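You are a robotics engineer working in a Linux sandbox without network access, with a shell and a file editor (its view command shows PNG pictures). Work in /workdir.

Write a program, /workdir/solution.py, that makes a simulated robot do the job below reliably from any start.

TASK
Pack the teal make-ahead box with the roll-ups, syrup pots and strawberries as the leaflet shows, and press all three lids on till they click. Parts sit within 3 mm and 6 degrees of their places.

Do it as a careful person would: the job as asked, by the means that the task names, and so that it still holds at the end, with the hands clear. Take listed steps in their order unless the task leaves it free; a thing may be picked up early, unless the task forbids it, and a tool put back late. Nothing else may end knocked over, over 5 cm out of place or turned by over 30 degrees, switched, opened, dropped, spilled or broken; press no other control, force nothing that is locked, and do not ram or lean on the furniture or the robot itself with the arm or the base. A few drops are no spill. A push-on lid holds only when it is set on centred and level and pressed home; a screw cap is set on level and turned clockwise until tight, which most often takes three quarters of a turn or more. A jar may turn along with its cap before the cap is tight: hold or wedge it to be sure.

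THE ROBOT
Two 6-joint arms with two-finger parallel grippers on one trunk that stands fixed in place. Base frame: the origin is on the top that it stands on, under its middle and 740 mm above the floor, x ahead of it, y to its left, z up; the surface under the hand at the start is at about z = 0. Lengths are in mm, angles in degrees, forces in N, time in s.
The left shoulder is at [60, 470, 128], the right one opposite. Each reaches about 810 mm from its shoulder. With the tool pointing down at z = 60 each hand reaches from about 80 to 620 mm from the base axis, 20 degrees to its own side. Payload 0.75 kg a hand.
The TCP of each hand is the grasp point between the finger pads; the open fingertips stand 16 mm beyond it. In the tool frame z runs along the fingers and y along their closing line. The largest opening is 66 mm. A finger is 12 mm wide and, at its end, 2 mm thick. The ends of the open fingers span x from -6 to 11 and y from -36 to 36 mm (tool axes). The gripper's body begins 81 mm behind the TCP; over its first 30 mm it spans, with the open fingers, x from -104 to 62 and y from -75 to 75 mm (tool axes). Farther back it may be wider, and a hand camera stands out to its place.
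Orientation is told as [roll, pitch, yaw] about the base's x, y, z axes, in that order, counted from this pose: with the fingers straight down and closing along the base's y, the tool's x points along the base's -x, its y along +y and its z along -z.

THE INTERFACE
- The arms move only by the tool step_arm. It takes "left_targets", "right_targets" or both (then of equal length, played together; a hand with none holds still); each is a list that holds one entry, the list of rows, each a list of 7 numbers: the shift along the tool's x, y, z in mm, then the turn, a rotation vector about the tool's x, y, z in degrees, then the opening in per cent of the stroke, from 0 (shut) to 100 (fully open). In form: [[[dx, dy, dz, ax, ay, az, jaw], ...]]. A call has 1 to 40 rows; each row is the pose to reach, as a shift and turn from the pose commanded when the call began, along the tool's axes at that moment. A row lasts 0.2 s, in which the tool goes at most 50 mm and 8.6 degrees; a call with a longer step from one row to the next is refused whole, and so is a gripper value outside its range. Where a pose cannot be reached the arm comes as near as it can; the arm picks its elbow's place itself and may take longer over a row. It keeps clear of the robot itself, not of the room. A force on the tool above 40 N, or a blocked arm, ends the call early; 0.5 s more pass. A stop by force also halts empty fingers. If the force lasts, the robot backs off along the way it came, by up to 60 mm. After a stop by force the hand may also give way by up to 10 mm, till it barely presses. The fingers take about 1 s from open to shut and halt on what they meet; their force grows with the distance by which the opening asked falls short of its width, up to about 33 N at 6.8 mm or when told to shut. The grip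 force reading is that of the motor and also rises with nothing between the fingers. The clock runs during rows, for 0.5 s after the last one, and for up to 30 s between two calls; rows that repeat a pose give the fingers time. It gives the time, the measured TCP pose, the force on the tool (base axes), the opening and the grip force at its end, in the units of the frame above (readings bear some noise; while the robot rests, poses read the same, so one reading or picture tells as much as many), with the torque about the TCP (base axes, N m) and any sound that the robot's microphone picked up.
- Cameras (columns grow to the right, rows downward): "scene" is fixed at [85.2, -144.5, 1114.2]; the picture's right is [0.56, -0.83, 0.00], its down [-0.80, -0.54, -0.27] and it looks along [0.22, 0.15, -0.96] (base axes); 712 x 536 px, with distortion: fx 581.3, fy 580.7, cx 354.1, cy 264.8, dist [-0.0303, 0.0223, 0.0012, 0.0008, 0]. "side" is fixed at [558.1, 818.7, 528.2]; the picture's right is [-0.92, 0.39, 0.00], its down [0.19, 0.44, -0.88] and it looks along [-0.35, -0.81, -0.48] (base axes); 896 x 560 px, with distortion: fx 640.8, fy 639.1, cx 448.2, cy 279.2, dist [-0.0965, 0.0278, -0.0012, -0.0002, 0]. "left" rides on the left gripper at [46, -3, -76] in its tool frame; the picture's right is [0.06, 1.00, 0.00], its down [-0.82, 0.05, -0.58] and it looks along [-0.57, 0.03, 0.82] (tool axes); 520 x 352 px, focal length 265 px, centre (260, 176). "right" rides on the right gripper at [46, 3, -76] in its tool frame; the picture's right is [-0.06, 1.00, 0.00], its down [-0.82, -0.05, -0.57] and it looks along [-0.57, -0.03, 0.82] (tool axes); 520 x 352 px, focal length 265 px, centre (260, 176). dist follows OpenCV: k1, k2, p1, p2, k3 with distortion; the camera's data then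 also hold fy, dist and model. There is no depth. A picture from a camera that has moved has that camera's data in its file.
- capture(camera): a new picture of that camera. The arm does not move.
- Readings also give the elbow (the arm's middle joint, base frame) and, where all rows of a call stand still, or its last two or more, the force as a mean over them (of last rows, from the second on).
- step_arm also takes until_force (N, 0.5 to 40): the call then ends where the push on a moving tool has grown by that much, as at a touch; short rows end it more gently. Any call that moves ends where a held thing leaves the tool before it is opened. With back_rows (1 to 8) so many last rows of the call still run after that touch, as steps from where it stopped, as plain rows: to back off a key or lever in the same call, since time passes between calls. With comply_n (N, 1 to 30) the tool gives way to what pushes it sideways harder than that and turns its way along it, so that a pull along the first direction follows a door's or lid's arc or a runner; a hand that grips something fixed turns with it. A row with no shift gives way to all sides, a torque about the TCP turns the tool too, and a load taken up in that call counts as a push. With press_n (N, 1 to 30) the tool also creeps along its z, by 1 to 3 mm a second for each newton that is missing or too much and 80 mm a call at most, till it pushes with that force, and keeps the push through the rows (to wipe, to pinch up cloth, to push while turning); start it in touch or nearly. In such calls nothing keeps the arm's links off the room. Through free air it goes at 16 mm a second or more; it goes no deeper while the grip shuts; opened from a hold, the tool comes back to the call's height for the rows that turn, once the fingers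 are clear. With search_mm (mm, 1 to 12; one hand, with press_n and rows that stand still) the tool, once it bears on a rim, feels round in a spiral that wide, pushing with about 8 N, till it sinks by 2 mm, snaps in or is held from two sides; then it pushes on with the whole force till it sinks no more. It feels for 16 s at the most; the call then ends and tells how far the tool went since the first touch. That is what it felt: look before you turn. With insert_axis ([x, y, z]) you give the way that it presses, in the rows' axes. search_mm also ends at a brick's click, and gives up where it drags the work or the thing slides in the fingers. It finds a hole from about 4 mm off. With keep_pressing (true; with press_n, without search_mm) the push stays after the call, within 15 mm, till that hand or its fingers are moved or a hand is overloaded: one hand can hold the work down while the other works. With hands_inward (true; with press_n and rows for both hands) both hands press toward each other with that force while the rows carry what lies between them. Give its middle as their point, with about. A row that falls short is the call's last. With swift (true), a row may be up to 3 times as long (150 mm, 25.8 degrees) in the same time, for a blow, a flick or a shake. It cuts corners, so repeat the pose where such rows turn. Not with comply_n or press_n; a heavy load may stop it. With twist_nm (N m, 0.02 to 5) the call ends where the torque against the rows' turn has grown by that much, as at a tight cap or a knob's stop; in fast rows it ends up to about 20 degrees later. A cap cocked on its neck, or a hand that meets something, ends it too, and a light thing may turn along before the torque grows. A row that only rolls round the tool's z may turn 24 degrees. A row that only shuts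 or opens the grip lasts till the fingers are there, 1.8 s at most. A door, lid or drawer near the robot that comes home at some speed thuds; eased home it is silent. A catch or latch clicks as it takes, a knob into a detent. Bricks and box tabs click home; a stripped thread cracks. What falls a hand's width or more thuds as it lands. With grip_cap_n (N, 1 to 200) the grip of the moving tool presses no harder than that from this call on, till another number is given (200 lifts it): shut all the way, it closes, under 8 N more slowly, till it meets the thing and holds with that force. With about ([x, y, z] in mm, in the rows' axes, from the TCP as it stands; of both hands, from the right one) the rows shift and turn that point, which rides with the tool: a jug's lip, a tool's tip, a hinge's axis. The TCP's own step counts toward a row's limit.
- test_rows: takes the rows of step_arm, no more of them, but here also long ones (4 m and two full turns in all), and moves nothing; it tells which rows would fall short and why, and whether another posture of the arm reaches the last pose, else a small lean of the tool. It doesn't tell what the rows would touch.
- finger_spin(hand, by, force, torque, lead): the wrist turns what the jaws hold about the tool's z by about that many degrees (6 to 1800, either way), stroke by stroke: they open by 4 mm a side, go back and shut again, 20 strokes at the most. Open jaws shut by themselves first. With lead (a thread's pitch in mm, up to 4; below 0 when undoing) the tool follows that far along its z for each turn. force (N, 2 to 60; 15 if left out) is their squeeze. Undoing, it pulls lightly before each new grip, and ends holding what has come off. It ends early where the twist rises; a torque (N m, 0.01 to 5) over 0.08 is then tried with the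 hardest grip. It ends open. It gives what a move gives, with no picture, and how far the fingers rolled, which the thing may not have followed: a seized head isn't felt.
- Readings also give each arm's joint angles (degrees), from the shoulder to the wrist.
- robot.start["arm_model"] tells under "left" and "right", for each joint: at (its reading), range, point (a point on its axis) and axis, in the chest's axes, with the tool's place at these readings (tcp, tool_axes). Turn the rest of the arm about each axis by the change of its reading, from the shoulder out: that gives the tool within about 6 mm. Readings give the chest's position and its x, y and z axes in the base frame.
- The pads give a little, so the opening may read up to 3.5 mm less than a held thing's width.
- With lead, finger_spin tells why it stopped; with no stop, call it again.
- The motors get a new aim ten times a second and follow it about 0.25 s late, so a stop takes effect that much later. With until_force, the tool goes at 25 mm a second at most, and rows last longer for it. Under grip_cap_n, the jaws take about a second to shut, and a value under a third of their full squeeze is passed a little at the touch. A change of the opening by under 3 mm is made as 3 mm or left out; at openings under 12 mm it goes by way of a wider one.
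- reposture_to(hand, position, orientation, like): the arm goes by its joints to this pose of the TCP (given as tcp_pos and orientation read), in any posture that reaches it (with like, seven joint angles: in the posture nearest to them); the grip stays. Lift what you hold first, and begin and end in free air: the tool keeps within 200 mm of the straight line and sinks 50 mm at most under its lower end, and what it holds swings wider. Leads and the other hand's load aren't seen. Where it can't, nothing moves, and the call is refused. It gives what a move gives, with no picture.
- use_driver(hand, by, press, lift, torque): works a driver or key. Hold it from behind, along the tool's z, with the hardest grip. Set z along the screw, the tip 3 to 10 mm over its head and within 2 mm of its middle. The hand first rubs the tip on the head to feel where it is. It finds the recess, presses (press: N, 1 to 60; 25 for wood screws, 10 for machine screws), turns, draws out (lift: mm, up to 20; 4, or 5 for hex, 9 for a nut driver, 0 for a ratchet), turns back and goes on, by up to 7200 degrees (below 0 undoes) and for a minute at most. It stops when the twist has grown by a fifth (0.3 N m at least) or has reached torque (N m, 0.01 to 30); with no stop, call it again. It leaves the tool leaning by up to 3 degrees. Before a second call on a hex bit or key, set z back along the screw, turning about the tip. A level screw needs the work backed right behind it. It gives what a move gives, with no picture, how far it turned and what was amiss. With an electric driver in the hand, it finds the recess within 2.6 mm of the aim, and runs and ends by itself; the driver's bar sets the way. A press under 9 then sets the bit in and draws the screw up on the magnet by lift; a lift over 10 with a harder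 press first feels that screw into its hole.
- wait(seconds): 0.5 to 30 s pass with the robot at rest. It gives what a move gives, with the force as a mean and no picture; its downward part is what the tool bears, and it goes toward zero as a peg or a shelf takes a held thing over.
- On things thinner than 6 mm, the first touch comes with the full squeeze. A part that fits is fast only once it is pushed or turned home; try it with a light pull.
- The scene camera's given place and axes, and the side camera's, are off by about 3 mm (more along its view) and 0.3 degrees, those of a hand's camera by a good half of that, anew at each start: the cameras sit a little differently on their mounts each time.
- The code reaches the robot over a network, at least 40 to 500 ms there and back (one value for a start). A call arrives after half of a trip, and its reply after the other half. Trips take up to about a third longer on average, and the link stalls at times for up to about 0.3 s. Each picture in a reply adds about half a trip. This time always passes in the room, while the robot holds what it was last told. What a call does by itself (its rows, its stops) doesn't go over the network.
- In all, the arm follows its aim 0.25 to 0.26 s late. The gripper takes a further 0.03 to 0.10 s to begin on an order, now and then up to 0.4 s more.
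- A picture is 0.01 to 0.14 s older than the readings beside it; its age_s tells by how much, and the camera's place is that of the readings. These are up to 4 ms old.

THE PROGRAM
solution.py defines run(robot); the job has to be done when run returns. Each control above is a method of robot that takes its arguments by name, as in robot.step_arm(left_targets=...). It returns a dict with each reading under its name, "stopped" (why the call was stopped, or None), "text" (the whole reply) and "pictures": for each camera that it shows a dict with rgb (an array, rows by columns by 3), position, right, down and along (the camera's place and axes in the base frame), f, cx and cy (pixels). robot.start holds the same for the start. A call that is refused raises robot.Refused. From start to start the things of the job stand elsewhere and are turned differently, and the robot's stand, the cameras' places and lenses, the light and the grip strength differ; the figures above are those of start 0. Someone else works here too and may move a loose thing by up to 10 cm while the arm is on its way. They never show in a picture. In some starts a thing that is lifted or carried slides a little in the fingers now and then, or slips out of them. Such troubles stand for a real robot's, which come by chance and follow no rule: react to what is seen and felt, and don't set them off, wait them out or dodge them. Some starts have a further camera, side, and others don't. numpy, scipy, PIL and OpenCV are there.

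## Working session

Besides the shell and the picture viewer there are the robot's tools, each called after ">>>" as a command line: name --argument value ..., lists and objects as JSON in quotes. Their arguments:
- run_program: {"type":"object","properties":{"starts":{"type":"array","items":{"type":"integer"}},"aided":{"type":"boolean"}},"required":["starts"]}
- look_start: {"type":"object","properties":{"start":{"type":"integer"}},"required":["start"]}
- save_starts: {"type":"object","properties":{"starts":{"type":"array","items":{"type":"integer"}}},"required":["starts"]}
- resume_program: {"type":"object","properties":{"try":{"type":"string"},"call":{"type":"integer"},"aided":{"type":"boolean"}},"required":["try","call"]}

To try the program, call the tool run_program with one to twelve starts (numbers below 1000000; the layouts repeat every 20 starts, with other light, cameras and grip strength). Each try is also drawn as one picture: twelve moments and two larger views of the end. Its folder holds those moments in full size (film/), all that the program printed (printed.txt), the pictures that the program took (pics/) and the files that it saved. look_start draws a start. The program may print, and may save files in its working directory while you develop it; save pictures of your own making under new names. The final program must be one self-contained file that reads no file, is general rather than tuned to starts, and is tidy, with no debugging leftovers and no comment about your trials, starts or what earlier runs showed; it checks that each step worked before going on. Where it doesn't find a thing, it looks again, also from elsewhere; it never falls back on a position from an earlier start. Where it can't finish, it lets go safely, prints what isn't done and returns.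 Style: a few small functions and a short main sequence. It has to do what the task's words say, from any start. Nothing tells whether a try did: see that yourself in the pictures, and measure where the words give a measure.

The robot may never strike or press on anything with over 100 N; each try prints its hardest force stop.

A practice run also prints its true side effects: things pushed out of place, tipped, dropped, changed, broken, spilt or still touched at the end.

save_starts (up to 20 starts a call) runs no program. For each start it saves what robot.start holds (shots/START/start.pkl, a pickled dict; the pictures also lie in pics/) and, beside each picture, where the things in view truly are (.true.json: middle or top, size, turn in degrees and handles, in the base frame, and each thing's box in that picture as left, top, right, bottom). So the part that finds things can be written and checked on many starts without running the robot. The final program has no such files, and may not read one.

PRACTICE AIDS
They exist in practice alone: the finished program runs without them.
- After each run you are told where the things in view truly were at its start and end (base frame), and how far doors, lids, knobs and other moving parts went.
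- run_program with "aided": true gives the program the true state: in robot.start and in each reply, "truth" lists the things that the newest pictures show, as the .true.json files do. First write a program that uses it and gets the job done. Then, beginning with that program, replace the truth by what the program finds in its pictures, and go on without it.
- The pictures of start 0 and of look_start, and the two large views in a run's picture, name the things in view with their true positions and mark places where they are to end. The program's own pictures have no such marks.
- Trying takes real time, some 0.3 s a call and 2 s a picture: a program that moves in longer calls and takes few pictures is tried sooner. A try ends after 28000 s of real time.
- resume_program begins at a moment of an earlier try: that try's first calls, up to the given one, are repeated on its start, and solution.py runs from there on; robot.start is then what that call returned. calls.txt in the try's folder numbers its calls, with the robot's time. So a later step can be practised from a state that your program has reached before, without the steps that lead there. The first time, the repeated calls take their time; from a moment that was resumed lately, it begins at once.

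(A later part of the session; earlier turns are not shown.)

```bash
cd /workdir && cat dev/src/e_arm.py dev/src/f_room.py
```

```text
# ---------------------------------------------------------------- the arms

SHOULDERS = {"left": (60, 470, 128), "right": (60, -470, 128)}
JOINTS = [((0, 0, 0), 2), ((0, 0, 0), 1), ((59.55, 0, 300), 1),
          ((0, 0, 200), 2), ((0, 0, 100), 1), ((0, 0, 104.8), 2)]
MASSES = [(0.8, (0, 0, 0)), (0.8, (20, 0, 210)), (0.32, (0, 0, 105)),
          (0.41, (0, 0, 50)), (0.12, (0, 0, 45)), (0.8, (10, 0, 0))]
SAG = np.array([0, 0.14, 0.13, 0.4, 0.4, 0])    # degrees for each N m
WRIST = 199.8             # from the wrist's middle to the TCP
REACH = 604               # from the shoulder to the wrist's middle
STROKE = 66
ARM_DOUBT = variances(1.5, 1.5, 1.5, 3, 2, 2.5, 0.05, 0.08, 0.2, 2, 1.5, 1.8)


class Setback(Exception):
    """A step went wrong and may be tried again."""


class Stuck(Exception):
    """The job cannot go on."""


def joint_frames(side, angles):
    """The frames of the six joints, and last that of the tool."""
    frames = [pose(SHOULDERS[side])]
    for angle, (offset, axis) in zip(angles, JOINTS):
        frames.append(frames[-1] @ pose(offset, np.eye(3)[axis] * angle))
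    return frames[1:] + [frames[-1] @ pose((0, 0, 95))]


def wrist_of(side, tool):
    return tool[:3, 3] - WRIST * tool[:3, 2] - SHOULDERS[side]


def joint_angles(side, tool):
    wrist = wrist_of(side, tool)
    upper, fore, crank = np.hypot(59.55, 300), 300, np.arctan2(59.55, 300)
    bend = np.arccos(np.clip((wrist @ wrist - upper ** 2 - fore ** 2) / (2 * upper * fore), -1, 1))
    waist = np.arctan2(wrist[1], wrist[0])
    shoulder = (np.arctan2(norm(wrist[:2]), wrist[2]) - crank
                - np.arctan2(fore * np.sin(bend), upper + fore * np.cos(bend)))
    forearm = Rotation.from_euler("ZY", [waist, shoulder + bend + crank]).as_matrix()
    hand = Rotation.from_matrix(forearm.T @ tool[:3, :3]).as_euler("ZYZ")
    return np.degrees([waist, shoulder, bend + crank, *hand])


def gravity_torques(frames):
    centres = np.array([carried(frame, centre) for frame, (_, centre) in zip(frames, MASSES)])
    weights = np.outer([mass for mass, _ in MASSES], (0, 0, -9.81e-3))
    return np.array([frames[j][:3, axis] @ np.cross(centres[j:] - frames[j][:3, 3], weights[j:]).sum(0)
                     for j, (_, axis) in enumerate(JOINTS)])


class Arm(Link):
    """An arm whose link is its tool's true pose.

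    Its errors are six joint offsets, three joints' sag under gravity and its base's shift.
    It commands each joint ahead of its goal by what friction will hold back.
    """

    def __init__(self, robot, side, belief):
        self.robot, self.side = robot, side
        self.errors = np.r_[np.zeros(6), -0.06, -0.08, -0.2, np.zeros(3)]
        super().__init__(belief, None, ARM_DOUBT)
        self.read(robot.start)
        self.mount = inv(self.read_pose) @ View(robot.start["pictures"][side]).told_pose
        self.aim, self.jaw, self.clicked = self.read_pose, STROKE, False
        self.way = np.zeros(6)                      # how each joint turned last, from -1 to 1
        self.friction = np.array([0.1, 0.25, 0.42, 0.16, 0.22, 0.18])
        self.lag_doubt = np.array([variances(1, s) for s in (0.04, 0.25, 0.15, 0.05, 0.06, 0.05)])

    def read(self, reply):
        turn = Rotation.from_euler("xyz", reply[self.side + "_orientation"], degrees=True)
        self.opening = reply[self.side + "_opening"]
        self.take_reading(pose(reply[self.side + "_tcp_pos"], turn.as_rotvec(degrees=True)) @ DOWN)

    def take_reading(self, tool):
        self.read_pose, self.angles = tool, joint_angles(self.side, tool)
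        self.torques = gravity_torques(joint_frames(self.side, self.angles))
        self.correct(0)

    def bias(self, torques):
        return self.errors[:6] + np.r_[0, self.errors[6:9], 0, 0] * torques

    def correct(self, step):
        self.errors = self.errors + step
        self.frames = joint_frames(self.side, self.angles + self.bias(self.torques))
        self.pose = pose(self.errors[9:]) @ self.frames[-1]

    def own_slopes(self):
        back = inv(self.frames[-1])
        turns = np.array([adjoint(back @ frame)[:, 3 + axis]
                          for frame, (_, axis) in zip(self.frames, JOINTS)]).T
        return np.c_[turns, (turns * self.torques)[:, 1:4], adjoint(back)[:, :3]]

    def readings_for(self, tool):
        """The joint readings at which the tool truly has this pose, and the torques there."""
        angles = joint_angles(self.side, pose(-self.errors[9:]) @ tool)
        torques = gravity_torques(joint_frames(self.side, angles))
        return angles - self.bias(torques), torques

    def strain(self, tool):
        """Grows as a pose comes nearer to the arm's limits, the trunk or a side wall; 1 is too near."""
        angles = self.readings_for(tool)[0]
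        frames, shoulder = joint_frames(self.side, angles), SHOULDERS[self.side]
        knuckles = carried(frames[-1], block((-28, 28), (-58, 58), [-50]))
        limits = [(norm(wrist_of(self.side, tool)) - 400) / 200,
                  (170 - norm((knuckles - shoulder)[:, :2], axis=1).min()) / 66,
                  (105 - norm(carried(tool, HAND_SKIN)[:, :2], axis=1).min()) / 50,
                  (abs(carried(frames[1], (0, 0, 300))[1]) - abs(shoulder[1])) / 110,
                  (abs(angles[0]) - 60) / 60, (angles[4] - 60) / 62, abs(angles[3]) / 150, abs(angles[5]) / 168]
        return norm(np.maximum(limits, 0), 12)

    def within_reach(self, tool):
        wrist = wrist_of(self.side, tool)
        return pose(wrist * min(0, REACH / norm(wrist) - 1)) @ tool

    def lead(self, torques):
        return self.way * (self.friction + [0, 0.07 * abs(torques[1]), 0, 0, 0, 0]) - SAG * torques

    def learn_lag(self, travel):
        """After a free move: corrects the friction and what the robot is taken to aim at."""
        aimed = joint_angles(self.side, self.aim)
        for j, miss in enumerate(aimed - self.angles - self.lead(self.torques)):
            doubt, slopes = self.lag_doubt[j], np.array([1, self.way[j]])
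            doubt[0, 0] += 0.12 ** 2 + (0.12 * min(travel / 200, 1)) ** 2 + 25 * (abs(miss) > 1.2)
            gain = doubt @ slopes / (slopes @ doubt @ slopes + 0.2 ** 2)
            doubt -= np.outer(gain, slopes @ doubt)
            aimed[j] -= gain[0] * miss
            self.friction[j] += gain[1] * miss
        self.aim = joint_frames(self.side, aimed)[-1]

    def route(self, goals, pace):
        """Tool poses through the goals, with the wrist swinging round the shoulder and rolling the way it can."""
        here, poses = self.pose, []
        for goal in goals:
            spin = wrap(heading(goal) - heading(here))
            a, b = joint_angles(self.side, here), joint_angles(self.side, goal)
            spin += 360 * np.round(((b[0] - b[5]) - (a[0] - a[5]) - spin) / 360)
            lean = twist(inv(level(yaw=spin) @ here) @ goal)[3:]
            shift = goal[:3, 3] - here[:3, 3]
            first, last = (complex(*wrist_of(self.side, T)[:2]) for T in (here, goal))
            n = int(max(norm(shift) / pace, (abs(spin) + norm(lean)) / 6)) + 1
            for part in np.arange(1, n + 1) / n:
                between = level(yaw=spin * part) @ here @ pose(turn=lean * part)
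                between[2, 3] = here[2, 3] + shift[2] * part
                wrist = first ** (1 - part) * last ** part
                between[:2, 3] += (wrist.real, wrist.imag) - wrist_of(self.side, between)[:2]
                poses.append(between)
            here = goal
        return poses

    def send(self, aims, **options):
        """Commands these poses one after the other, in as many calls as it takes."""
        steps, aims = [], [self.within_reach(aim) for aim in aims]
        for last, aim in zip([self.aim] + aims, aims):
            step = twist(inv(last) @ aim)
            n = int(max(norm(step[:3]) / 48, norm(step[3:]) / 8.3)) + 1
            steps += [nudged(last, step * k / n) for k in range(1, n + 1)]
        for k in range(0, len(steps), 40):
            rows = [[*twist(inv(self.aim) @ aim).tolist(), 100 * self.jaw / STROKE] for aim in steps[k:k + 40]]
            try:
                reply = self.robot.step_arm(**{self.side + "_targets": [rows]}, **options)
            except self.robot.Refused as reason:
                raise Setback(reason) from reason
            self.read(reply)
            self.clicked |= any(word in str(reply.get("heard")) for word in ("snap", "click"))
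            self.aim = self.read_pose if reply["stopped"] else steps[k:k + 40][-1]
            if reply["stopped"]:
                self.lag_doubt[:, 0, 0] += 1
                raise Setback(reply["stopped"])

    def move(self, *goals, pace=30, touch=False, **options):
        """Takes the tool through these true poses; with touch, it may be held up on the way."""
        start, last, aims = self.pose, self.angles, []
        for tool in self.route(goals, pace):
            angles, torques = self.readings_for(tool)
            self.way, last = np.clip(self.way + (angles - last) / 0.1, -1, 1), angles
            aims.append(joint_frames(self.side, angles + self.lead(torques))[-1])
        self.send(aims + aims[-1:], **options)
        travel = norm(twist(inv(start) @ self.pose) * (1, 1, 1, 2, 2, 2))
        self.loosen(variances(*[0.02] * 6, 0, 0, 0, 0.1, 0.1, 0.1) * travel / 100)
        if not touch:
            self.learn_lag(travel)

    def miss(self, goal):
        return self.pose[:3, 3] - goal[:3, 3]

    def steer(self, goal):
        """After a move in touch: makes up for a sideways miss in the moves to come."""
        self.aim = pose(0.7 * np.clip(self.miss(goal), -4, 4) * (1, 1, 0)) @ self.aim

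    def settle(self, goal):
        """Creeps through free air to within a millimetre of a pose."""
        for _ in range(3):
            if norm(self.miss(goal) * (1, 1, 0.5)) > 1:
                self.move(goal, pace=3)

    def travel(self, goal, height=100, **options):
        """Goes to a pose, crossing the table no lower than this height."""
        z = max(height, min(self.pose[2, 3], goal[2, 3]))
        self.move(*[raised(T, z - T[2, 3]) for T in (self.pose, goal) if T[2, 3] < z - 3], goal, **options)
        if norm(self.miss(goal)) > 6:
            self.move(goal, **options)
        if norm(self.miss(goal)) > 10:
            raise Setback(f"the {self.side} hand falls short")

    def draw_back(self, distance):
        """Backs out of a contact along the tool's axis, and finds out what the robot then aims at."""
        self.send([self.aim @ pose((0, 0, -distance * part / 6)) for part in (1, 2, 3, 4, 5, 6, 6)])
        self.way[1:3] = -1
        self.learn_lag(300)

    def set_jaw(self, jaw, **options):
        self.jaw = float(np.clip(jaw, 0, STROKE))
        self.send([self.aim] * 2, **options)

    def viewpoint(self, target, yaw, slant, distance):
        """The tool pose whose camera looks at a point along the heading yaw, slant off the plumb line."""
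        camera = level(*target, yaw) @ pose(turn=(0, -slant, 0)) @ pose((0, 0, distance))
        return camera @ pose(turn=(0, 23, 0)) @ DOWN @ pose(-self.mount[:3, 3])

    def overview(self, target, swerve=0, slant=30, distance=320):
        """An easy viewpoint on a point, about this far round from the line from the shoulder, and off side walls."""
        x, y, _ = np.subtract(target, SHOULDERS[self.side])
        yaws = np.degrees(np.arctan2(y, x)) + swerve + np.array([0, -30, 30, -70, 70, -110, 110])
        return min((self.viewpoint(target, yaw, slant, distance) for yaw in yaws),
                   key=lambda tool: (abs(carried(tool, HAND_SKIN)[:, 1]).max() > 575, max(self.strain(tool), 0.8)))

    def park(self):
        out = np.sign(SHOULDERS[self.side][1])
        self.travel(level(250, 490 * out, 250, -50 * out) @ DOWN)


# ---------------------------------------------------------------- looking

Shot = namedtuple("Shot", "camera view hands")
Sighting = namedtuple("Sighting", "score sure place doubt")


class Thing(Link):
    def __init__(self, belief, kind):
        super().__init__(belief, level(300, 0, -100), np.zeros((6, 6)), vague=kind.vague)
        self.kind, self.known = kind, False
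        self.slacks = []          # covariances of what may befall it unseen, the likeliest first
        self.rough = False        # only the scene camera has told its place
        self.origin = None        # where it was taken from
        self.hunches = []         # poses at which to try it when it is lost
        self.tried = []           # the tool poses in which a hand has come for it in vain

    def rest(self, place, doubt, parent=None):
        """Takes it to stand free at about this place in the room."""
        self.restart(inv(parent.place()) @ place if parent else place, doubt, parent)
        self.slacks = [self.kind.doubt(5, 0, 0)]
        if self.kind is not BOX and not parent:
            self.slacks.append(self.kind.doubt(5, 4, 5))

    def lose(self):
        self.rest(self.place(), np.zeros((6, 6)))
        self.known = False

    def span_z(self):
        """The heights of its lowest and its highest point."""
        heights = carried(self.place(), np.vstack(self.kind.body.corners))[:, 2]
        return heights.min(), heights.max()

    def covers(self, place):
        """Whether a place lies within its bounds, seen from above."""
        return (abs((inv(self.place()) @ place)[:2, 3]) < self.kind.body.bounds[-1, :2]).all()

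    def overlaps(self, place, other):
        """Whether at this place it would take up the same room as a thing that cannot bear it."""
        bearers = [TRAY] + [BOX, RACK] * (self.origin is not None) + [POT] * (self.kind is CAP)
        if self in other.ancestors() or other.kind in bearers and other.kind is not self.kind:
            return False
        T = inv(other.place()) @ place
        return other.kind.encloses(self.kind, T) or self.kind.encloses(other.kind, inv(T))

    def hold(self, arm, grip):
        """Takes it to be centred between the fingers, which have closed at about this grip."""
        kind, pinch = self.kind, adjoint(grip @ pose(PAD) @ level(z=-self.kind.past))
        off = twist(inv(arm.place()) @ self.place() @ grip) * (1, 0, 1, 0, 1, 0)
        along, up, slide = (0.3, 1.5, 0) if kind.soft else (0.7, 0.7, 4.5)
        doubt = variances(along, 0.2, up, 0.4, 1, 0.3 if kind.squeeze > 10 else 1)
        self.restart(nudged(np.eye(4), off) @ inv(grip), pinch @ doubt @ pinch.T, arm)
        self.tried = []
        self.slacks = [pinch @ variances(slide, 0.3, 5.5, *np.multiply(kind.swing, k)) @ pinch.T for k in (1, 3)]

    def held(self):
        return isinstance(self.parent, Arm)

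    def bears(self):
        return any(link.parent is self for link in self.belief.links)

    def shape(self):
        """Its shape, flattened if it is soft and between the fingers."""
        if not (self.kind.soft and self.held()):
            return self.kind.shape
        flat, turn = np.clip(self.parent.opening / self.kind.width, 0.7, 1), self.pose[:3, :3]
        return Shape([solid @ turn.T * (1, flat, flat ** -0.5) @ turn for solid in self.kind.solids])


class Room:
    """The robot, its cameras and the things round it."""

    def __init__(self, robot):
        self.robot, self.belief = robot, Belief()
        self.arms = {side: Arm(robot, side, self.belief) for side in SHOULDERS}
        self.cameras = {side: Link(self.belief, arm.mount, variances(2, 2, 2.5, 0.25, 0.25, 0.25), arm)
                        for side, arm in self.arms.items()}
        self.cameras["scene"] = Link(self.belief, View(robot.start["pictures"]["scene"]).told_pose,
                                     variances(0, 0, 10, 0, 0, 0))
        self.things = [Thing(self.belief, kind) for kind in KINDS for _ in range(kind.count)]
        self.box = next(thing for thing in self.things if thing.kind is BOX)
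        self.shots = {}           # the newest of each camera

    def other(self, arm):
        return next(other for other in self.arms.values() if other is not arm)

    def load(self, arm):
        return next((thing for thing in self.things if thing.parent is arm), None)

    def free_arms(self):
        return [arm for arm in self.arms.values() if not self.load(arm)]

    def clicked(self):
        return any(arm.clicked for arm in self.arms.values())

    def known(self, but=None):
        return [thing for thing in self.things if thing.known and thing is not but]

    def capture(self, name):
        view = View(self.robot.capture(camera=name)["pictures"][name])
        if name in self.arms:
            self.arms[name].take_reading(view.told_pose @ inv(self.arms[name].mount))
        hands = [(arm, Shape(both_fingers(FINGER, arm.opening) + HAND, 100)) for arm in self.arms.values()]
        self.shots[name] = Shot(self.cameras[name], view, hands)
        return self.shots[name]

    def calibrate_mount(self, side):
        """The open fingers show how a hand's camera sits on its mount."""
        arm, shot = self.arms[side], self.capture(side)
        fingers = Link(self.belief, np.eye(4), np.zeros((6, 6)), arm)
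        T, _, doubt = self.belief.between(shot.camera, fingers)
        fit = match(shot.view, Shape(both_fingers(FINGER_OUTLINE, arm.opening)), [black], T, doubt)
        if fit and fit.share > 0.6:
            self.belief.update(shot.camera, fingers, fit)

    def calibrate_arm(self, arm):
        """Measures the box with a hand's camera; tells whether that agrees with what was believed of the arm."""
        shot, doubt = self.capture(arm.side), self.belief.doubt.copy()
        narrow = self.fit(shot, self.box)
        arm.loosen(ARM_DOUBT)
        self.box.loosen(BOX.doubt(4, 0, 0))
        wide = self.fit(shot, self.box)
        agrees = not (narrow and wide) or wide.score < narrow.score + 0.13 and narrow.surprise < 20
        if agrees:
            self.belief.doubt = doubt
        seen = self.measure(shot, self.box)
        if seen is False:
            self.box.lose()
        return agrees and seen

    def fit(self, shot, thing, slack=0):
        back = inv(shot.camera.place())
        covers = [(other.kind.body, back @ other.place(), 0.7) for other in self.known(but=thing)]
        covers += [(shape, back @ arm.place(), 1.0) for arm, shape in shot.hands]
        T, _, doubt = self.belief.between(shot.camera, thing)
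        return match(shot.view, thing.shape(), thing.kind.tints, T, doubt + slack, covers)

    def measure(self, shot, thing, slacks=()):
        """True if a thing is seen, False if it is plainly missing, else None.

        It is taken to have moved within the first slack if that fits clearly better,
        and within a later one only if nothing else fits.
        """
        best, taken = self.fit(shot, thing), 0
        if best is None:
            return None
        seen = max(best.share, best.score) > 0.5 and best.surprise < 20
        for slack in slacks:
            fit = self.fit(shot, thing, slack)
            gain = fit and min(50, best.length / 3.3) * (fit.score - best.score) - (fit.surprise - best.surprise) / 2
            if fit and fit.share > 0.62 and fit.score > 0.5 and gain > 6:
                best, taken, seen = fit, slack, True
            if seen:
                break
        if not seen:
            return False if best.share < 0.35 and best.score < 0.5 else None
        thing.loosen(taken + thing.rough * thing.kind.doubt(30, 0, 0))
        thing.rough = False
        self.belief.update(shot.camera, thing, best)
        return True

    def align(self, shot, tray):
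        """Corrects the place of a tray, whose rim is too unclear to correct the camera by."""
        fit = self.fit(shot, tray)
        if fit and fit.share > 0.8 and fit.length > 300 and fit.surprise < 7:
            tray.rest(upright(shot.camera.place() @ fit.pose, 0), TRAY.doubt(5, 0.4, 0.2))

    def look(self, name, *focus):
        """Measures what a camera sees and seeks the lost things in focus; tells what was seen."""
        shot, seen = self.capture(name), {}
        in_turn = sorted(self.known(), key=lambda t: (t is not self.box, t in focus[-1:], t not in focus))
        for thing in in_turn if name in self.arms else ():
            if thing.kind is TRAY:
                self.align(shot, thing)
            else:
                seen[thing] = self.measure(shot, thing, thing.slacks if thing in focus else ())
        for thing in focus:
            if not thing.known:
                seen[thing] = self.seek(shot, thing)
        return seen

    def clearance(self, shape, T, but):
        """How near a shape at T comes to the things in the room."""
        gaps = [15]
        for thing in self.known(but):
            body, there = thing.kind.body, inv(thing.place()) @ T
            if but not in thing.ancestors():
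                gaps += [body.gap(carried(there, shape.points)), shape.gap(carried(inv(there), body.points))]
        return min(gaps)

    def standing(self, kind, x, y, yaw):
        """The pose of a thing that stands here on the table, a tray or the box."""
        floor = TRAY_FLOOR * any(other.kind is TRAY and other.covers(level(x, y)) for other in self.known())
        if self.box.known and self.box.covers(level(x, y)):
            floor = 49 if kind is LID else 4
        return level(x, y, floor * (1.7 if kind is ROLL else 1) - kind.bottom, yaw)

    def vacant(self, thing, place):
        return not any(thing.overlaps(place, other) for other in self.known())

    def guesses(self, thing, eye, place):
        """The poses, with their covariances, in which a thing would look from the point eye as it does at this place.

        What has been carried may have fallen on top of what the box holds.
        """
        kind = thing.kind
        options = [(place, kind.doubt(5, 2.5 if kind is ROLL else 0.4, 0.2))]
        taken = any(other.kind is kind and other.covers(place) for other in self.known())
        if thing.origin is not None and self.box.known and self.box.bears() and not taken:
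            ray = eye - carried(place, kind.shape.bounds.mean(0))
            heaps = [pose(ray * height / ray[2]) @ place for height in (16, 32, 48)]
            options += [(heap, kind.doubt(5, 5, 8)) for heap in heaps if self.box.covers(heap)]
        return [(guess @ level(yaw=twin), doubt) for (guess, doubt), twin in product(options, kind.twins)
                if self.vacant(thing, guess @ level(yaw=twin))]

    def sight(self, shot, thing, guess, doubt):
        """How well a lost thing fits near a guess."""
        thing.rest(guess, doubt)
        fit = self.fit(shot, thing)
        if fit is None:
            return Sighting(0, False, guess, doubt)
        place = shot.camera.place() @ fit.pose
        place = place if doubt[3, 3] > 1 else upright(place, guess[2, 3])
        vacant = self.vacant(thing, place)
        return Sighting(fit.score * vacant, vacant and max(fit.share, fit.score) > 0.55, place, doubt)

    def sightings(self, shot, thing):
        """The best fit of a lost thing at each hunch and at each likely place, the best of them first."""
        kind, camera, last = thing.kind, shot.camera.place(), thing.place()
        places = thing.hunches + [self.standing(kind, *place) for place in likely_places(shot.view, camera, kind)]
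        groups = filter(None, (self.guesses(thing, camera[:3, 3], place) for place in places))
        found = []
        for rank, group in enumerate(islice(groups, len(thing.hunches) + max(5, 18 // len(kind.twins)))):
            if thing is self.box and thing.origin is not None:
                group = [guess for guess in group if abs(wrap(heading(guess[0]) - heading(last))) <= 90]
            best = max((self.sight(shot, thing, *guess) for guess in group), key=lambda sighting: sighting.score)
            found.append(best._replace(score=best.score - 0.05 * min(rank, 3)))
        thing.rest(last, np.zeros((6, 6)))
        return sorted(found, key=lambda sighting: -sighting.score)

    def seek(self, shot, thing):
        """Takes a lost thing to be where it fits best, if it fits well enough."""
        best = next((sighting for sighting in self.sightings(shot, thing) if sighting.sure), None)
        if best is None:
            return False
        thing.rest(best.place, best.doubt, self.box if self.box.known and self.box.covers(best.place) else None)
        thing.known, thing.rough, thing.hunches = True, thing is not self.box, []
        if shot.camera.parent:
            self.measure(shot, thing)
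        return True
```

```bash
cd /workdir && ls; ls runs 2>/dev/null | tail -15; cat dev/dbg.py; cat dev/seg.sh dev/tr.sh; cat dev/lv.py
```

```text
dev
pics
runs
shots
solution.py
start0
trace.txt
w
038_start60
038_start72
038_start79
039_start83
039_start84
039_start85
039_start86
039_start87
039_start88
039_start89
039_start90
039_start91
039_start92
039_start93
039_start94


# ================================================================ development only
import os, pickle, time, builtins, traceback
np.set_printoptions(precision=2, suppress=True, linewidth=200)
NAMES = {'make-ahead box': BOX, 'long divider': LONG, 'short divider': SHORT, 'roll-up rack': RACK, 'french toast roll-up': ROLL,
         'syrup pot': POT, 'syrup pot lid': CAP, 'garnish strawberry': BERRY, 'make-ahead box lid': LID}
DBG = dict(n=0, log=[], fits=[], truth=None, room=None, calls=0, reply=None)
LOGF = open(os.environ.get('TRACE', 'trace.txt'), 'w')
def say(*a, **k): builtins.print(*a, file=LOGF, **k); LOGF.flush()
def print(*a): builtins.print(*a); say('\nPRINT', *a)
def truth_of(r):
    t = r.get('truth')
    return None if t is None else (t['things'] if isinstance(t, dict) else t)
def true_pose(t):
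    k = NAMES[t['name']]
    return level(t['centre'][0], t['centre'][1], t['centre'][2] - (k.top + k.bottom) / 2, t['yaw'])
def show(T): return '(%.1f %.1f %.1f | %.1f tilt %.1f)' % (*T[:3, 3], heading(T), np.degrees(np.arccos(min(1, abs(T[2, 2])))))
def packed(r):
    r = dict(r); r['pictures'] = {n: {**p, 'rgb': cv2.imencode('.png', p['rgb'][:, :, ::-1])[1]} for n, p in r.get('pictures', {}).items()}
    return r
class Spy:
    def __init__(s, r): s.r = r; s.Refused = r.Refused; s.start = r.start; DBG['log'].append(dict(kind='start', r=packed(r.start)))
    def step_arm(s, **k):
        DBG['calls'] += 1; DBG['reply'] = r = s.r.step_arm(**k); DBG['log'].append(dict(kind='step', k=k, r=packed(r))); return r
    def capture(s, camera):
        DBG['calls'] += 1; r = s.r.capture(camera=camera); DBG['truth'] = truth_of(r); q = packed(r); DBG['pic'] = q['pictures'][camera]
        DBG['log'].append(dict(kind='capture', camera=camera, r=q)); return r
_send = Arm.send
def send(self, aims, **o):
    try: _send(self, aims, **o)
    finally:
        r = DBG['reply']; s = self.side
        extra = [l for l in r['text'].split('\n') if l and not l.startswith(('left_', 'right_', 'chest', 'clock', 'stops so far', 'left joints', 'right joints'))]
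        say(f"\n  #{DBG['calls']} t={r['clock']:.0f} {s[0]} {show(self.pose)} o{self.opening} F{r[s + '_contact_force']} g{r[s + '_grasp_force']}", o or '', r['stopped'] or '', extra or '', end='')
        DBG['log'].append(dict(kind='move', side=s, r={k: v for k, v in r.items() if k not in ('pictures', 'truth')}, aim=self.aim, way=self.way.copy(), pose=self.pose))
Arm.send = send
_move = Arm.move
def move(self, *goals, **o):
    _move(self, *goals, **o); say(' miss', self.miss(goals[-1]).round(1), end=''); DBG['log'][-1]['goal'] = goals[-1]; DBG['log'][-1]['opt'] = o
Arm.move = move
_measure = Room.measure
_fit = Room.fit
def fit(self, *a):
    f = _fit(self, *a); DBG.setdefault('each', []).append(f); return f
Room.fit = fit
def measure(self, shot, thing, slacks=()):
    DBG['each'] = []; before = thing.place(); ok = _measure(self, shot, thing, slacks)
    each = ' '.join('-' if f is None else '%.2f/%.2f/%.0f' % (f.share, f.score, f.surprise) for f in DBG['each'])
    if ok is not None or slacks or DBG['each'][0]: DBG['fits'].append((thing, ok, twist(inv(before) @ thing.place()), each if slacks or not ok else ''))
    return ok
Room.measure = measure
def record(self, name):
    cam = self.cameras[name]
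    jpg = DBG['pic']['rgb']
    DBG['log'].append(dict(kind='look', n=DBG['n'], name=name, png=jpg, pic={k: v for k, v in DBG['pic'].items() if k != 'rgb'}, cam=cam.place(), truth=DBG['truth'],
                           things=[(t.kind.name, t.place(), t.parent.side if isinstance(t.parent, Arm) else None, {f[0]: f[1] for f in DBG['fits']}.get(t)) for t in self.known()],
                           arms={s: (a.place(), a.opening, a.angles, a.errors, self.cameras[s].pose) for s, a in self.arms.items()}))
_look = Room.look
def look(self, name, *a, **k):
    DBG['fits'] = []; t0 = time.process_time(); lost = [t for t in a if not t.known]; out = _look(self, name, *a, **k); DBG['n'] += 1
    cam = self.cameras[name]; txt = []
    for thing, ok, d, focus in DBG['fits']:
        s = f"{thing.kind.name}{'' if ok else ' NO' if ok is not None else ' ??'}" + (f' <{focus}>' if focus else '')
        if abs(d).max() > 1.2: s += ' d' + str(d.round(1))
        c = [true_pose(t) for t in DBG['truth'] or [] if NAMES.get(t['name']) is thing.kind]
        if c and ok:
            P = thing.place(); T = min(c, key=lambda T: norm(T[:3, 3] - P[:3, 3])); e = P[:3, 3] - T[:3, 3]
            y = 0 if thing.kind.turns is ROUND else wrap(heading(P) - heading(T), 360 / len(thing.kind.turns))
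            if abs(e).max() > 3 or abs(y) > 2.5: s += ' ERR(%.1f %.1f %.1f|%.1f)' % (*e, y)
        if s != thing.kind.name: txt.append(s)
    txt += [f"SOUGHT {t.kind.name} {show(t.place()) if t.known else 'MISSING'}" for t in lost]
    say(f"\nLOOK {DBG['n']} #{DBG['calls']} {name} {time.process_time() - t0:.1f}s:", '; '.join(txt), end='')
    record(self, name)
    return out
Room.look = look
_cal = Room.calibrate_arm
def cal(self, arm):
    DBG['fits'] = []; scores = []; f0 = Room.fit
    def spy(s, *a): f = f0(s, *a); scores.append('-' if f is None else '%.2f/%.2f/%.0f' % (f.share, f.score, f.surprise)); return f
    Room.fit = spy
    try: ok = _cal(self, arm)
    finally: Room.fit = f0
    DBG['n'] += 1; say(f"\nLOOK {DBG['n']} #{DBG['calls']} {arm.side} 0s: CAL <{ok} {' '.join(scores)}>", end=''); record(self, arm.side)
    return ok
Room.calibrate_arm = cal
def _wrap(name):
    f = globals()[name]
    def g(*a, **k):
        say(f"\n-- {name}", *[x.kind.name for x in a if isinstance(x, (Seat, Thing))], *[x.side for x in a if isinstance(x, Arm)], end='')
        return f(*a, **k)
    globals()[name] = g
for _n in ('fill', 'approach', 'grasp', 'shift', 'carry', 'insert', 'let_go', 'press', 'recover'): _wrap(_n)
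_lower = lower
def lower(room, arm, seat, turn, height):
    _lower(room, arm, seat, turn, height); say(' OFF', seat.offset().round(1), end='')
_filled = Seat.filled
def filled(self, margin=0):
    ok = _filled(self, margin)
    if margin and ok: return ok
    say(f"\nCHECK {self.kind.name} {ok} offset {self.offset()} tries {self.tries} rel {twist(inv(self.place()) @ self.thing.place()).round(1)}", end='')
    B = [true_pose(t) for t in DBG['truth'] or [] if t['name'] == 'make-ahead box']
    c = [t for t in DBG['truth'] or [] if NAMES.get(t['name']) is self.kind]
    if B and c and self.base and self.tries:
        t = min(c, key=lambda t: norm(t['centre'] - self.thing.place()[:3, 3])); say(' TRUE in box', show(inv(B[0]) @ true_pose(t)), t['tilt'], end='')
    return ok
Seat.filled = filled
_run = run
def run(robot):
    try: _run(Spy(robot))
    except Exception: print(traceback.format_exc())
    finally: pickle.dump(DBG['log'], open(os.environ.get('LOG', 'log.pkl'), 'wb'))
#!/bin/bash
# seg.sh RUN from to : trace lines between two calls, without the things out of focus
W=2000 /workdir/dev/tr.sh $1 | awk -v a=$2 -v b=$3 '{if(match($0,/#[0-9]+/)) n=substr($0,RSTART+1,RLENGTH-1)+0} n>=a&&n<=b' | python3 -c "
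import sys,re
for l in sys.stdin:
    l=l.rstrip()
    if l.startswith('LOOK'):
        h,t=l.split('s:',1); l=h.rsplit(' ',1)[0]+':'+';'.join(p for p in t.split(';') if ('<' in p and ((' NO ' not in p and ' ?? ' not in p) or p.count('/')>2 or p is t.split(';')[-1])) or 'SOUGHT' in p or ' d[' in p)
    l=re.sub(r\"\{'until_force': 15\}|; the commanded.*|\s+$\",'',l); print(re.sub(r' +',' ',l)[:${W:-220}])"
#!/bin/bash
# tr.sh RUN [pattern] : filtered trace
f=$(ls -d /workdir/runs/$1* | head -1)/trace.txt
sed -E 's/ ERR\([^)]*\)//g' $f | grep -E "${2:-.}" | cut -c1-${W:-240}
"""lv.py RUN n,n,n cols scale [raw] [crop=x,y,w,h]  : overlays of logged looks (turned upright)"""
import sys, pickle, glob
import numpy as np, cv2
np.set_printoptions(precision=2, suppress=True, linewidth=220)
for f in sorted(glob.glob('/workdir/dev/src/*.py')): exec(compile(open(f).read(), f, 'exec'))
KIND = {k.name: k for k in list(globals().values()) if isinstance(k, Kind)}
def loadlog(run): return pickle.load(open(glob.glob(f'/workdir/runs/{run}*/log.pkl')[0], 'rb'))
def looks(run): return {l['n']: l for l in loadlog(run) if l['kind'] == 'look'}
def picture(l): return {**l['pic'], 'rgb': cv2.imdecode(l['png'], 1)[:, :, ::-1].copy()}
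def tile(ims, cols, out='/workdir/w/s.png'):
    ims = list(ims); h = max(i.shape[0] for i in ims); w = max(i.shape[1] for i in ims)
    ims = [np.pad(i, ((0, h - i.shape[0]), (0, w - i.shape[1]), (0, 0))) for i in ims]
    while len(ims) % cols: ims.append(np.zeros_like(ims[0]))
    cv2.imwrite(out, np.vstack([np.hstack(ims[i:i + cols]) for i in range(0, len(ims), cols)]))
def coversof(l):
    back = inv(l['cam']); c = [(KIND[n].shape, back @ T, .7) for n, T, *_ in l['things']]
    return c + [(Shape(both_fingers(FINGER, a[1]) + HAND, 3), back @ a[0], 1.) for a in l['arms'].values()]
def overlay(l, scale=1.5, raw=False, gamma=.8, crop=None):
    v = View(picture(l)); src = picture(l)['rgb'] if l['name'] != 'scene' else v.image
    im = cv2.resize((255 * np.clip(src / 255, 0, 1) ** gamma).astype(np.uint8)[:, :, ::-1], None, fx=scale, fy=scale, interpolation=cv2.INTER_CUBIC)
    if not raw:
        cov = coversof(l); oks = [t[3] for t in l['things']] + ['f', 'f']
        for k, (sh, T, _) in enumerate(cov):
            o = Outline(v, sh, T, cov[:k] + cov[k + 1:]); col = {True: (0, 255, 0), False: (0, 0, 255), None: (255, 128, 0), 'f': (255, 0, 255)}[oks[k] if oks[k] in (None, 'f') else bool(oks[k])]
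            for p in o.pixels: cv2.circle(im, tuple(np.round(((p + .5) * scale - .5) * 4).astype(int)), 3, col, -1, shift=2)
    if l['name'] != 'scene': im = im[::-1, ::-1].copy()
    if crop: x, y, w, h = (int(c * scale) for c in crop); im = im[y:y + h, x:x + w].copy()
    cv2.putText(im, f"{l['n']} {l['name']}", (5, 20), 0, .7, (0, 255, 255), 2)
    return im
if __name__ == '__main__':
    L = looks(sys.argv[1]); ns = [n for part in sys.argv[2].split(',') for n in range(int(part.split('-')[0]), int(part.split('-')[-1]) + 1)]
    crop = [list(map(int, a[5:].split(','))) for a in sys.argv if a.startswith('crop=')]; g = [float(a[2:]) for a in sys.argv if a.startswith('g=')]
    tile([overlay(L[n], float(sys.argv[4]), 'raw' in sys.argv, g[0] if g else .8, crop[0] if crop else None) for n in ns if n in L], int(sys.argv[3]))
```

```bash
cd /workdir && cat runs/039_start85/printed.txt; W=200 dev/tr.sh 039_start85 "^-- (fill|grasp|shift|recover)|PRINT" | tail -50; ls runs/039_start85 runs/039_start85/film
```

```text
Setback: the fingers have missed the roll-up
Setback: the fingers have missed the roll-up
Setback: the roll-up has tipped in the fingers
Setback: the fingers have missed the roll-up
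Setback: the fingers have missed the roll-up
Setback: the fingers have missed the roll-up
Setback: the fingers have missed the roll-up
Setback: the fingers have missed the roll-up
Setback: the fingers have missed the roll-up
Setback: the fingers have missed the roll-up
Stopped: the roll-up could not be put in place
Not done: roll-up, syrup pot, syrup pot, pot lid, pot lid, strawberry, strawberry, box lid
-- fill box
-- grasp box left
-- fill long divider
-- grasp long divider right
-- fill short divider
-- grasp short divider right
-- fill rack
-- grasp rack left
-- shift rack left
-- grasp rack left
-- fill roll-up
-- grasp roll-up left
-- fill roll-up
-- grasp roll-up left
-- fill roll-up
-- grasp roll-up left
-- fill roll-up
-- grasp roll-up left
PRINT Setback: the fingers have missed the roll-up
-- recover
-- grasp roll-up left
PRINT Setback: the fingers have missed the roll-up
-- recover
-- grasp roll-up left
PRINT Setback: the roll-up has tipped in the fingers
-- recover
-- grasp roll-up left
PRINT Setback: the fingers have missed the roll-up
-- recover
-- grasp roll-up left
PRINT Setback: the fingers have missed the roll-up
-- recover
-- grasp roll-up left
PRINT Setback: the fingers have missed the roll-up
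-- recover
-- grasp roll-up left
PRINT Setback: the fingers have missed the roll-up
-- recover
-- grasp roll-up left
PRINT Setback: the fingers have missed the roll-up
-- recover
-- grasp roll-up left
PRINT Setback: the fingers have missed the roll-up
-- recover
-- grasp roll-up left
PRINT Setback: the fingers have missed the roll-up
-- recover
PRINT Stopped: the roll-up could not be put in place
PRINT Not done: roll-up, syrup pot, syrup pot, pot lid, pot lid, strawberry, strawberry, box lid
runs/039_start85:
calls.txt
film
film.png
log.pkl
pics
printed.txt
solution.py
trace.txt

runs/039_start85/film:
00_0s.png
01_34s.png
02_70s.png
03_97s.png
04_129s.png
05_164s.png
06_231s.png
07_290s.png
08_364s.png
09_451s.png
10_629s.png
11_720s.png
```

```bash
cd /workdir && W=220 dev/tr.sh 039_start85 | grep -n "fill roll-up" ; W=220 dev/tr.sh 039_start85 | awk '/fill roll-up/{c++} c==4' | cut -c1-200 | head -70
```

```text
228:-- fill roll-up
271:-- fill roll-up
313:-- fill roll-up
353:-- fill roll-up
-- fill roll-up
-- approach roll-up left
  #287 t=438 r (295.2 -141.1 211.8 | -70.2 tilt 32.1) o66.0 F[-2.0, -1.4, -0.5] g0.1    miss [-0.  -0.4  0.6]
  #288 t=442 l (492.9 295.1 134.6 | 108.0 tilt 11.1) o66.0 F[-3.9, 1.8, -0.8] g0.0    miss [ 1.3  3.2 -1.4]
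LOOK 110 #289 left 0.3s: strawberry; roll-up <0.97/0.97/1 0.96/0.96/0>
  #290 t=444 l (489.9 267.8 93.7 | 107.7 tilt 11.3) o66.0 F[0.9, -0.6, 0.9] g0.0    miss [-1.1 -0.8 -2. ]
LOOK 111 #291 left 0.2s: roll-up <0.92/0.92/0 0.95/0.95/0>
CHECK roll-up False offset [218.63   1.79  18.41] tries 0 rel [ 204.3 -256.7    1.8    0.    -0.    18.4]
-- grasp roll-up left
  #292 t=446 l (489.2 267.9 91.8 | 107.8 tilt 11.4) o42.2 F[-0.6, 0.5, 0.5] g0.1   
  #293 t=448 l (482.9 266.2 56.2 | 107.8 tilt 11.0) o42.2 F[0.3, -0.6, 1.1] g0.0 {'until_force': 15}   miss [-0.7 -0.   0.4]
LOOK 112 #294 left 0.2s: roll-up <0.93/0.92/1 0.94/0.94/0>
  #295 t=451 l (482.2 252.8 31.9 | 107.7 tilt 11.6) o42.2 F[-3.0, 1.3, 1.4] g0.0 {'until_force': 15}   miss [-1.1  0.4 -1.2]
  #296 t=457 l (485.9 252.5 31.7 | 108.0 tilt 10.9) o29.6 F[-0.1, 1.2, 1.3] g1.1 {'grip_cap_n': 1.5}  
PRINT Setback: the fingers have missed the roll-up
-- recover
  #297 t=458 l (485.0 251.4 31.7 | 108.0 tilt 11.0) o38.8 F[-0.7, 0.4, 0.4] g0.0   
  #298 t=460 l (490.5 253.6 86.5 | 107.4 tilt 12.6) o38.8 F[0.8, -0.7, -1.8] g0.1   
  #299 t=462 l (501.8 258.2 168.1 | 107.1 tilt 11.4) o38.8 F[-4.9, 1.5, -1.1] g0.0   
-- approach roll-up left
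  #300 t=464 l (491.7 294.7 124.1 | 107.8 tilt 12.5) o65.6 F[5.7, -1.6, 0.8] g0.1    miss [ -0.1   2.8 -11.6]
  #301 t=465 l (491.5 292.1 135.2 | 107.7 tilt 10.8) o65.6 F[5.3, -0.9, 0.8] g0.0    miss [-0.3  0.2 -0.6]
LOOK 113 #302 left 0.3s: strawberry; roll-up <0.94/0.94/2 0.95/0.95/0>
  #303 t=466 l (490.4 269.2 94.7 | 107.6 tilt 11.1) o65.6 F[0.7, -0.1, 0.5] g0.0    miss [-0.6  0.6 -1. ]
LOOK 114 #304 left 0.2s: roll-up <0.94/0.94/1 0.94/0.94/0>
CHECK roll-up False offset [218.66   1.77  18.3 ] tries 0 rel [ 204.3 -256.7    1.7   -0.     0.    18.3]
-- grasp roll-up left
  #305 t=469 l (490.4 269.2 93.3 | 107.7 tilt 11.1) o40.8 F[0.2, -0.7, 0.5] g0.0   
  #306 t=471 l (484.6 267.2 56.4 | 107.8 tilt 11.2) o40.8 F[1.4, -1.3, 0.8] g0.1 {'until_force': 15}   miss [1.  1.  0.7]
LOOK 115 #307 left 0.2s: roll-up <0.94/0.94/1 0.96/0.96/0>
  #308 t=474 l (482.5 253.0 33.1 | 107.4 tilt 11.2) o40.8 F[0.4, 0.6, 0.5] g0.0 {'until_force': 15}   miss [-0.8  0.5  0.1]
  #309 t=479 l (484.7 254.3 31.0 | 107.8 tilt 10.7) o28.9 F[4.3, 0.1, 2.8] g2.9 {'grip_cap_n': 1.5}  
PRINT Setback: the fingers have missed the roll-up
-- recover
  #310 t=481 l (484.9 254.3 31.0 | 107.8 tilt 10.7) o37.7 F[1.4, 0.1, 1.0] g0.1   
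  #311 t=483 l (487.6 255.2 84.5 | 107.2 tilt 12.8) o37.7 F[0.3, 0.0, -1.8] g0.1   
  #312 t=485 l (499.2 258.5 165.8 | 106.9 tilt 11.6) o37.7 F[-4.2, 1.7, -2.0] g0.0   
-- approach roll-up left
  #313 t=492 l (469.4 220.0 123.3 | -72.2 tilt 9.7) o66.0 F[3.7, -1.9, 0.8] g0.0    miss [  0.4   2.5 -12.5]
  #314 t=494 l (469.2 219.8 133.3 | -72.1 tilt 10.7) o66.0 F[1.1, -1.2, -0.2] g0.1    miss [ 0.1  2.3 -2.5]
LOOK 116 #315 left 0.3s: syrup pot; roll-up <0.39/0.40/3 0.99/0.99/1> d[ 0.6  2.6 -0.   0.   0.  -3.2]
  #316 t=495 l (467.2 241.3 96.9 | -75.7 tilt 11.1) o66.0 F[3.2, -2.1, 0.2] g0.1    miss [0.8 0.1 1.2]
LOOK 117 #317 left 0.2s: roll-up <0.99/0.99/0 0.99/0.99/0>
CHECK roll-up False offset [218.14   1.76  15.1 ] tries 0 rel [ 204.1 -254.2    1.7   -0.     0.1   15.1]
-- grasp roll-up left
  #318 t=498 l (466.0 241.1 97.0 | -75.8 tilt 11.0) o41.8 F[2.3, -1.5, -1.2] g0.1   
  #319 t=501 l (473.3 242.1 55.1 | -76.0 tilt 10.8) o41.8 F[0.1, 0.0, 1.6] g0.0 {'until_force': 15}   miss [-0.8 -0.9 -0.6]
LOOK 118 #320 left 0.2s: roll-up <0.96/0.96/0 0.96/0.96/0>
  #321 t=503 l (475.1 255.7 32.7 | -75.8 tilt 10.9) o41.8 F[-0.5, -0.7, 1.6] g0.1 {'until_force': 15}   miss [-0.2 -1.  -0.3]
  #322 t=509 l (472.7 255.3 30.0 | -76.2 tilt 10.7) o26.2 F[-0.5, -0.2, 3.8] g4.4 {'grip_cap_n': 1.5}  
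  #323 t=511 l (473.1 255.0 57.7 | -76.0 tilt 10.7) o0.0 F[0.4, 0.5, -1.6] g25.9    miss [ 0.4 -0.3  2.7]
LOOK 119 #324 left 0.3s: roll-up <0.46/0.46/2 0.51/0.51/2 0.72/0.72/4> d[-0.  -0.2  0.   0.   9.3 -3.6]
-- insert roll-up left
-- carry roll-up left
  #325 t=514 l (471.8 255.1 128.2 | -76.2 tilt 10.6) o0.0 F[0.4, 0.8, -2.1] g25.6    miss [-0.1  0.6 -0.3]
  #326 t=522 l (223.4 53.4 122.0 | 93.0 tilt 14.6) o0.0 F[1.0, -1.8, -0.5] g25.3    miss [0.1 0.6 0.5]
LOOK 120 #327 left 0.7s: box <1.00/0.97/0 1.00/0.98/0>; rack <0.95/0.90/0 0.96/0.91/0>; roll-up; roll-up; roll-up ?? <0.43/0.43/6 0.46/0.44/3 0.42/0.40/2>
LOOK 121 #328 right 1.1s: box <0.88/0.72/2 0.89/0.73/1>; rack <0.71/0.56/1 0.74/0.56/0>; roll-up; roll-up; strawberry; strawberry; syrup pot ?? <0.49/0.44/0>; syrup pot NO <0.35/0.31/0>; roll-up NO <0
  #330 t=534 l (480.9 252.3 41.0 | -71.4 tilt 15.3) o0.0 F[-0.9, -0.2, 13.0] g25.7    miss [ 4.9 -2.2 10.1]
  #331 t=535 l (480.8 252.0 39.1 | -72.0 tilt 15.0) o0.0 F[1.2, -1.4, 14.4] g25.8    miss [ 4.8 -2.5  8.2]
-- let_go roll-up left
  #332 t=538 l (486.3 254.4 44.5 | -71.6 tilt 15.6) o40.8 F[1.7, 0.1, 4.3] g0.1   
  #333 t=540 l (477.6 243.8 95.6 | -71.4 tilt 15.5) o40.8 F[0.7, 0.2, -2.1] g0.0    miss [ 1.1 -0.2 -0.2]
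PRINT Setback: the roll-up has tipped in the fingers
-- recover
  #334 t=542 l (461.3 231.3 162.5 | -71.7 tilt 15.5) o40.8 F[0.3, -0.1, -2.2] g0.0   
-- approach roll-up left
  #335 t=550 l (502.7 291.2 135.5 | 104.3 tilt 11.0) o66.0 F[-5.0, 1.6, -1.6] g0.0    miss [ 0.5  0.5 -0.2]
LOOK 122 #336 left 0.3s: roll-up <0.17/0.17/1 0.88/0.88/12> d[ -1.6   8.2  -0.1  -0.   -0.2 -15.2]
  #337 t=551 l (495.0 259.4 94.5 | 89.2 tilt 11.2) o66.0 F[-0.6, 0.2, 1.0] g0.0    miss [-0.7 -1.  -1.2]
```

```bash
cd /workdir && python3 dev/lv.py 039_start85 110,111,112,117,118,119 2 1.5 raw
```

```text
(no output)
```

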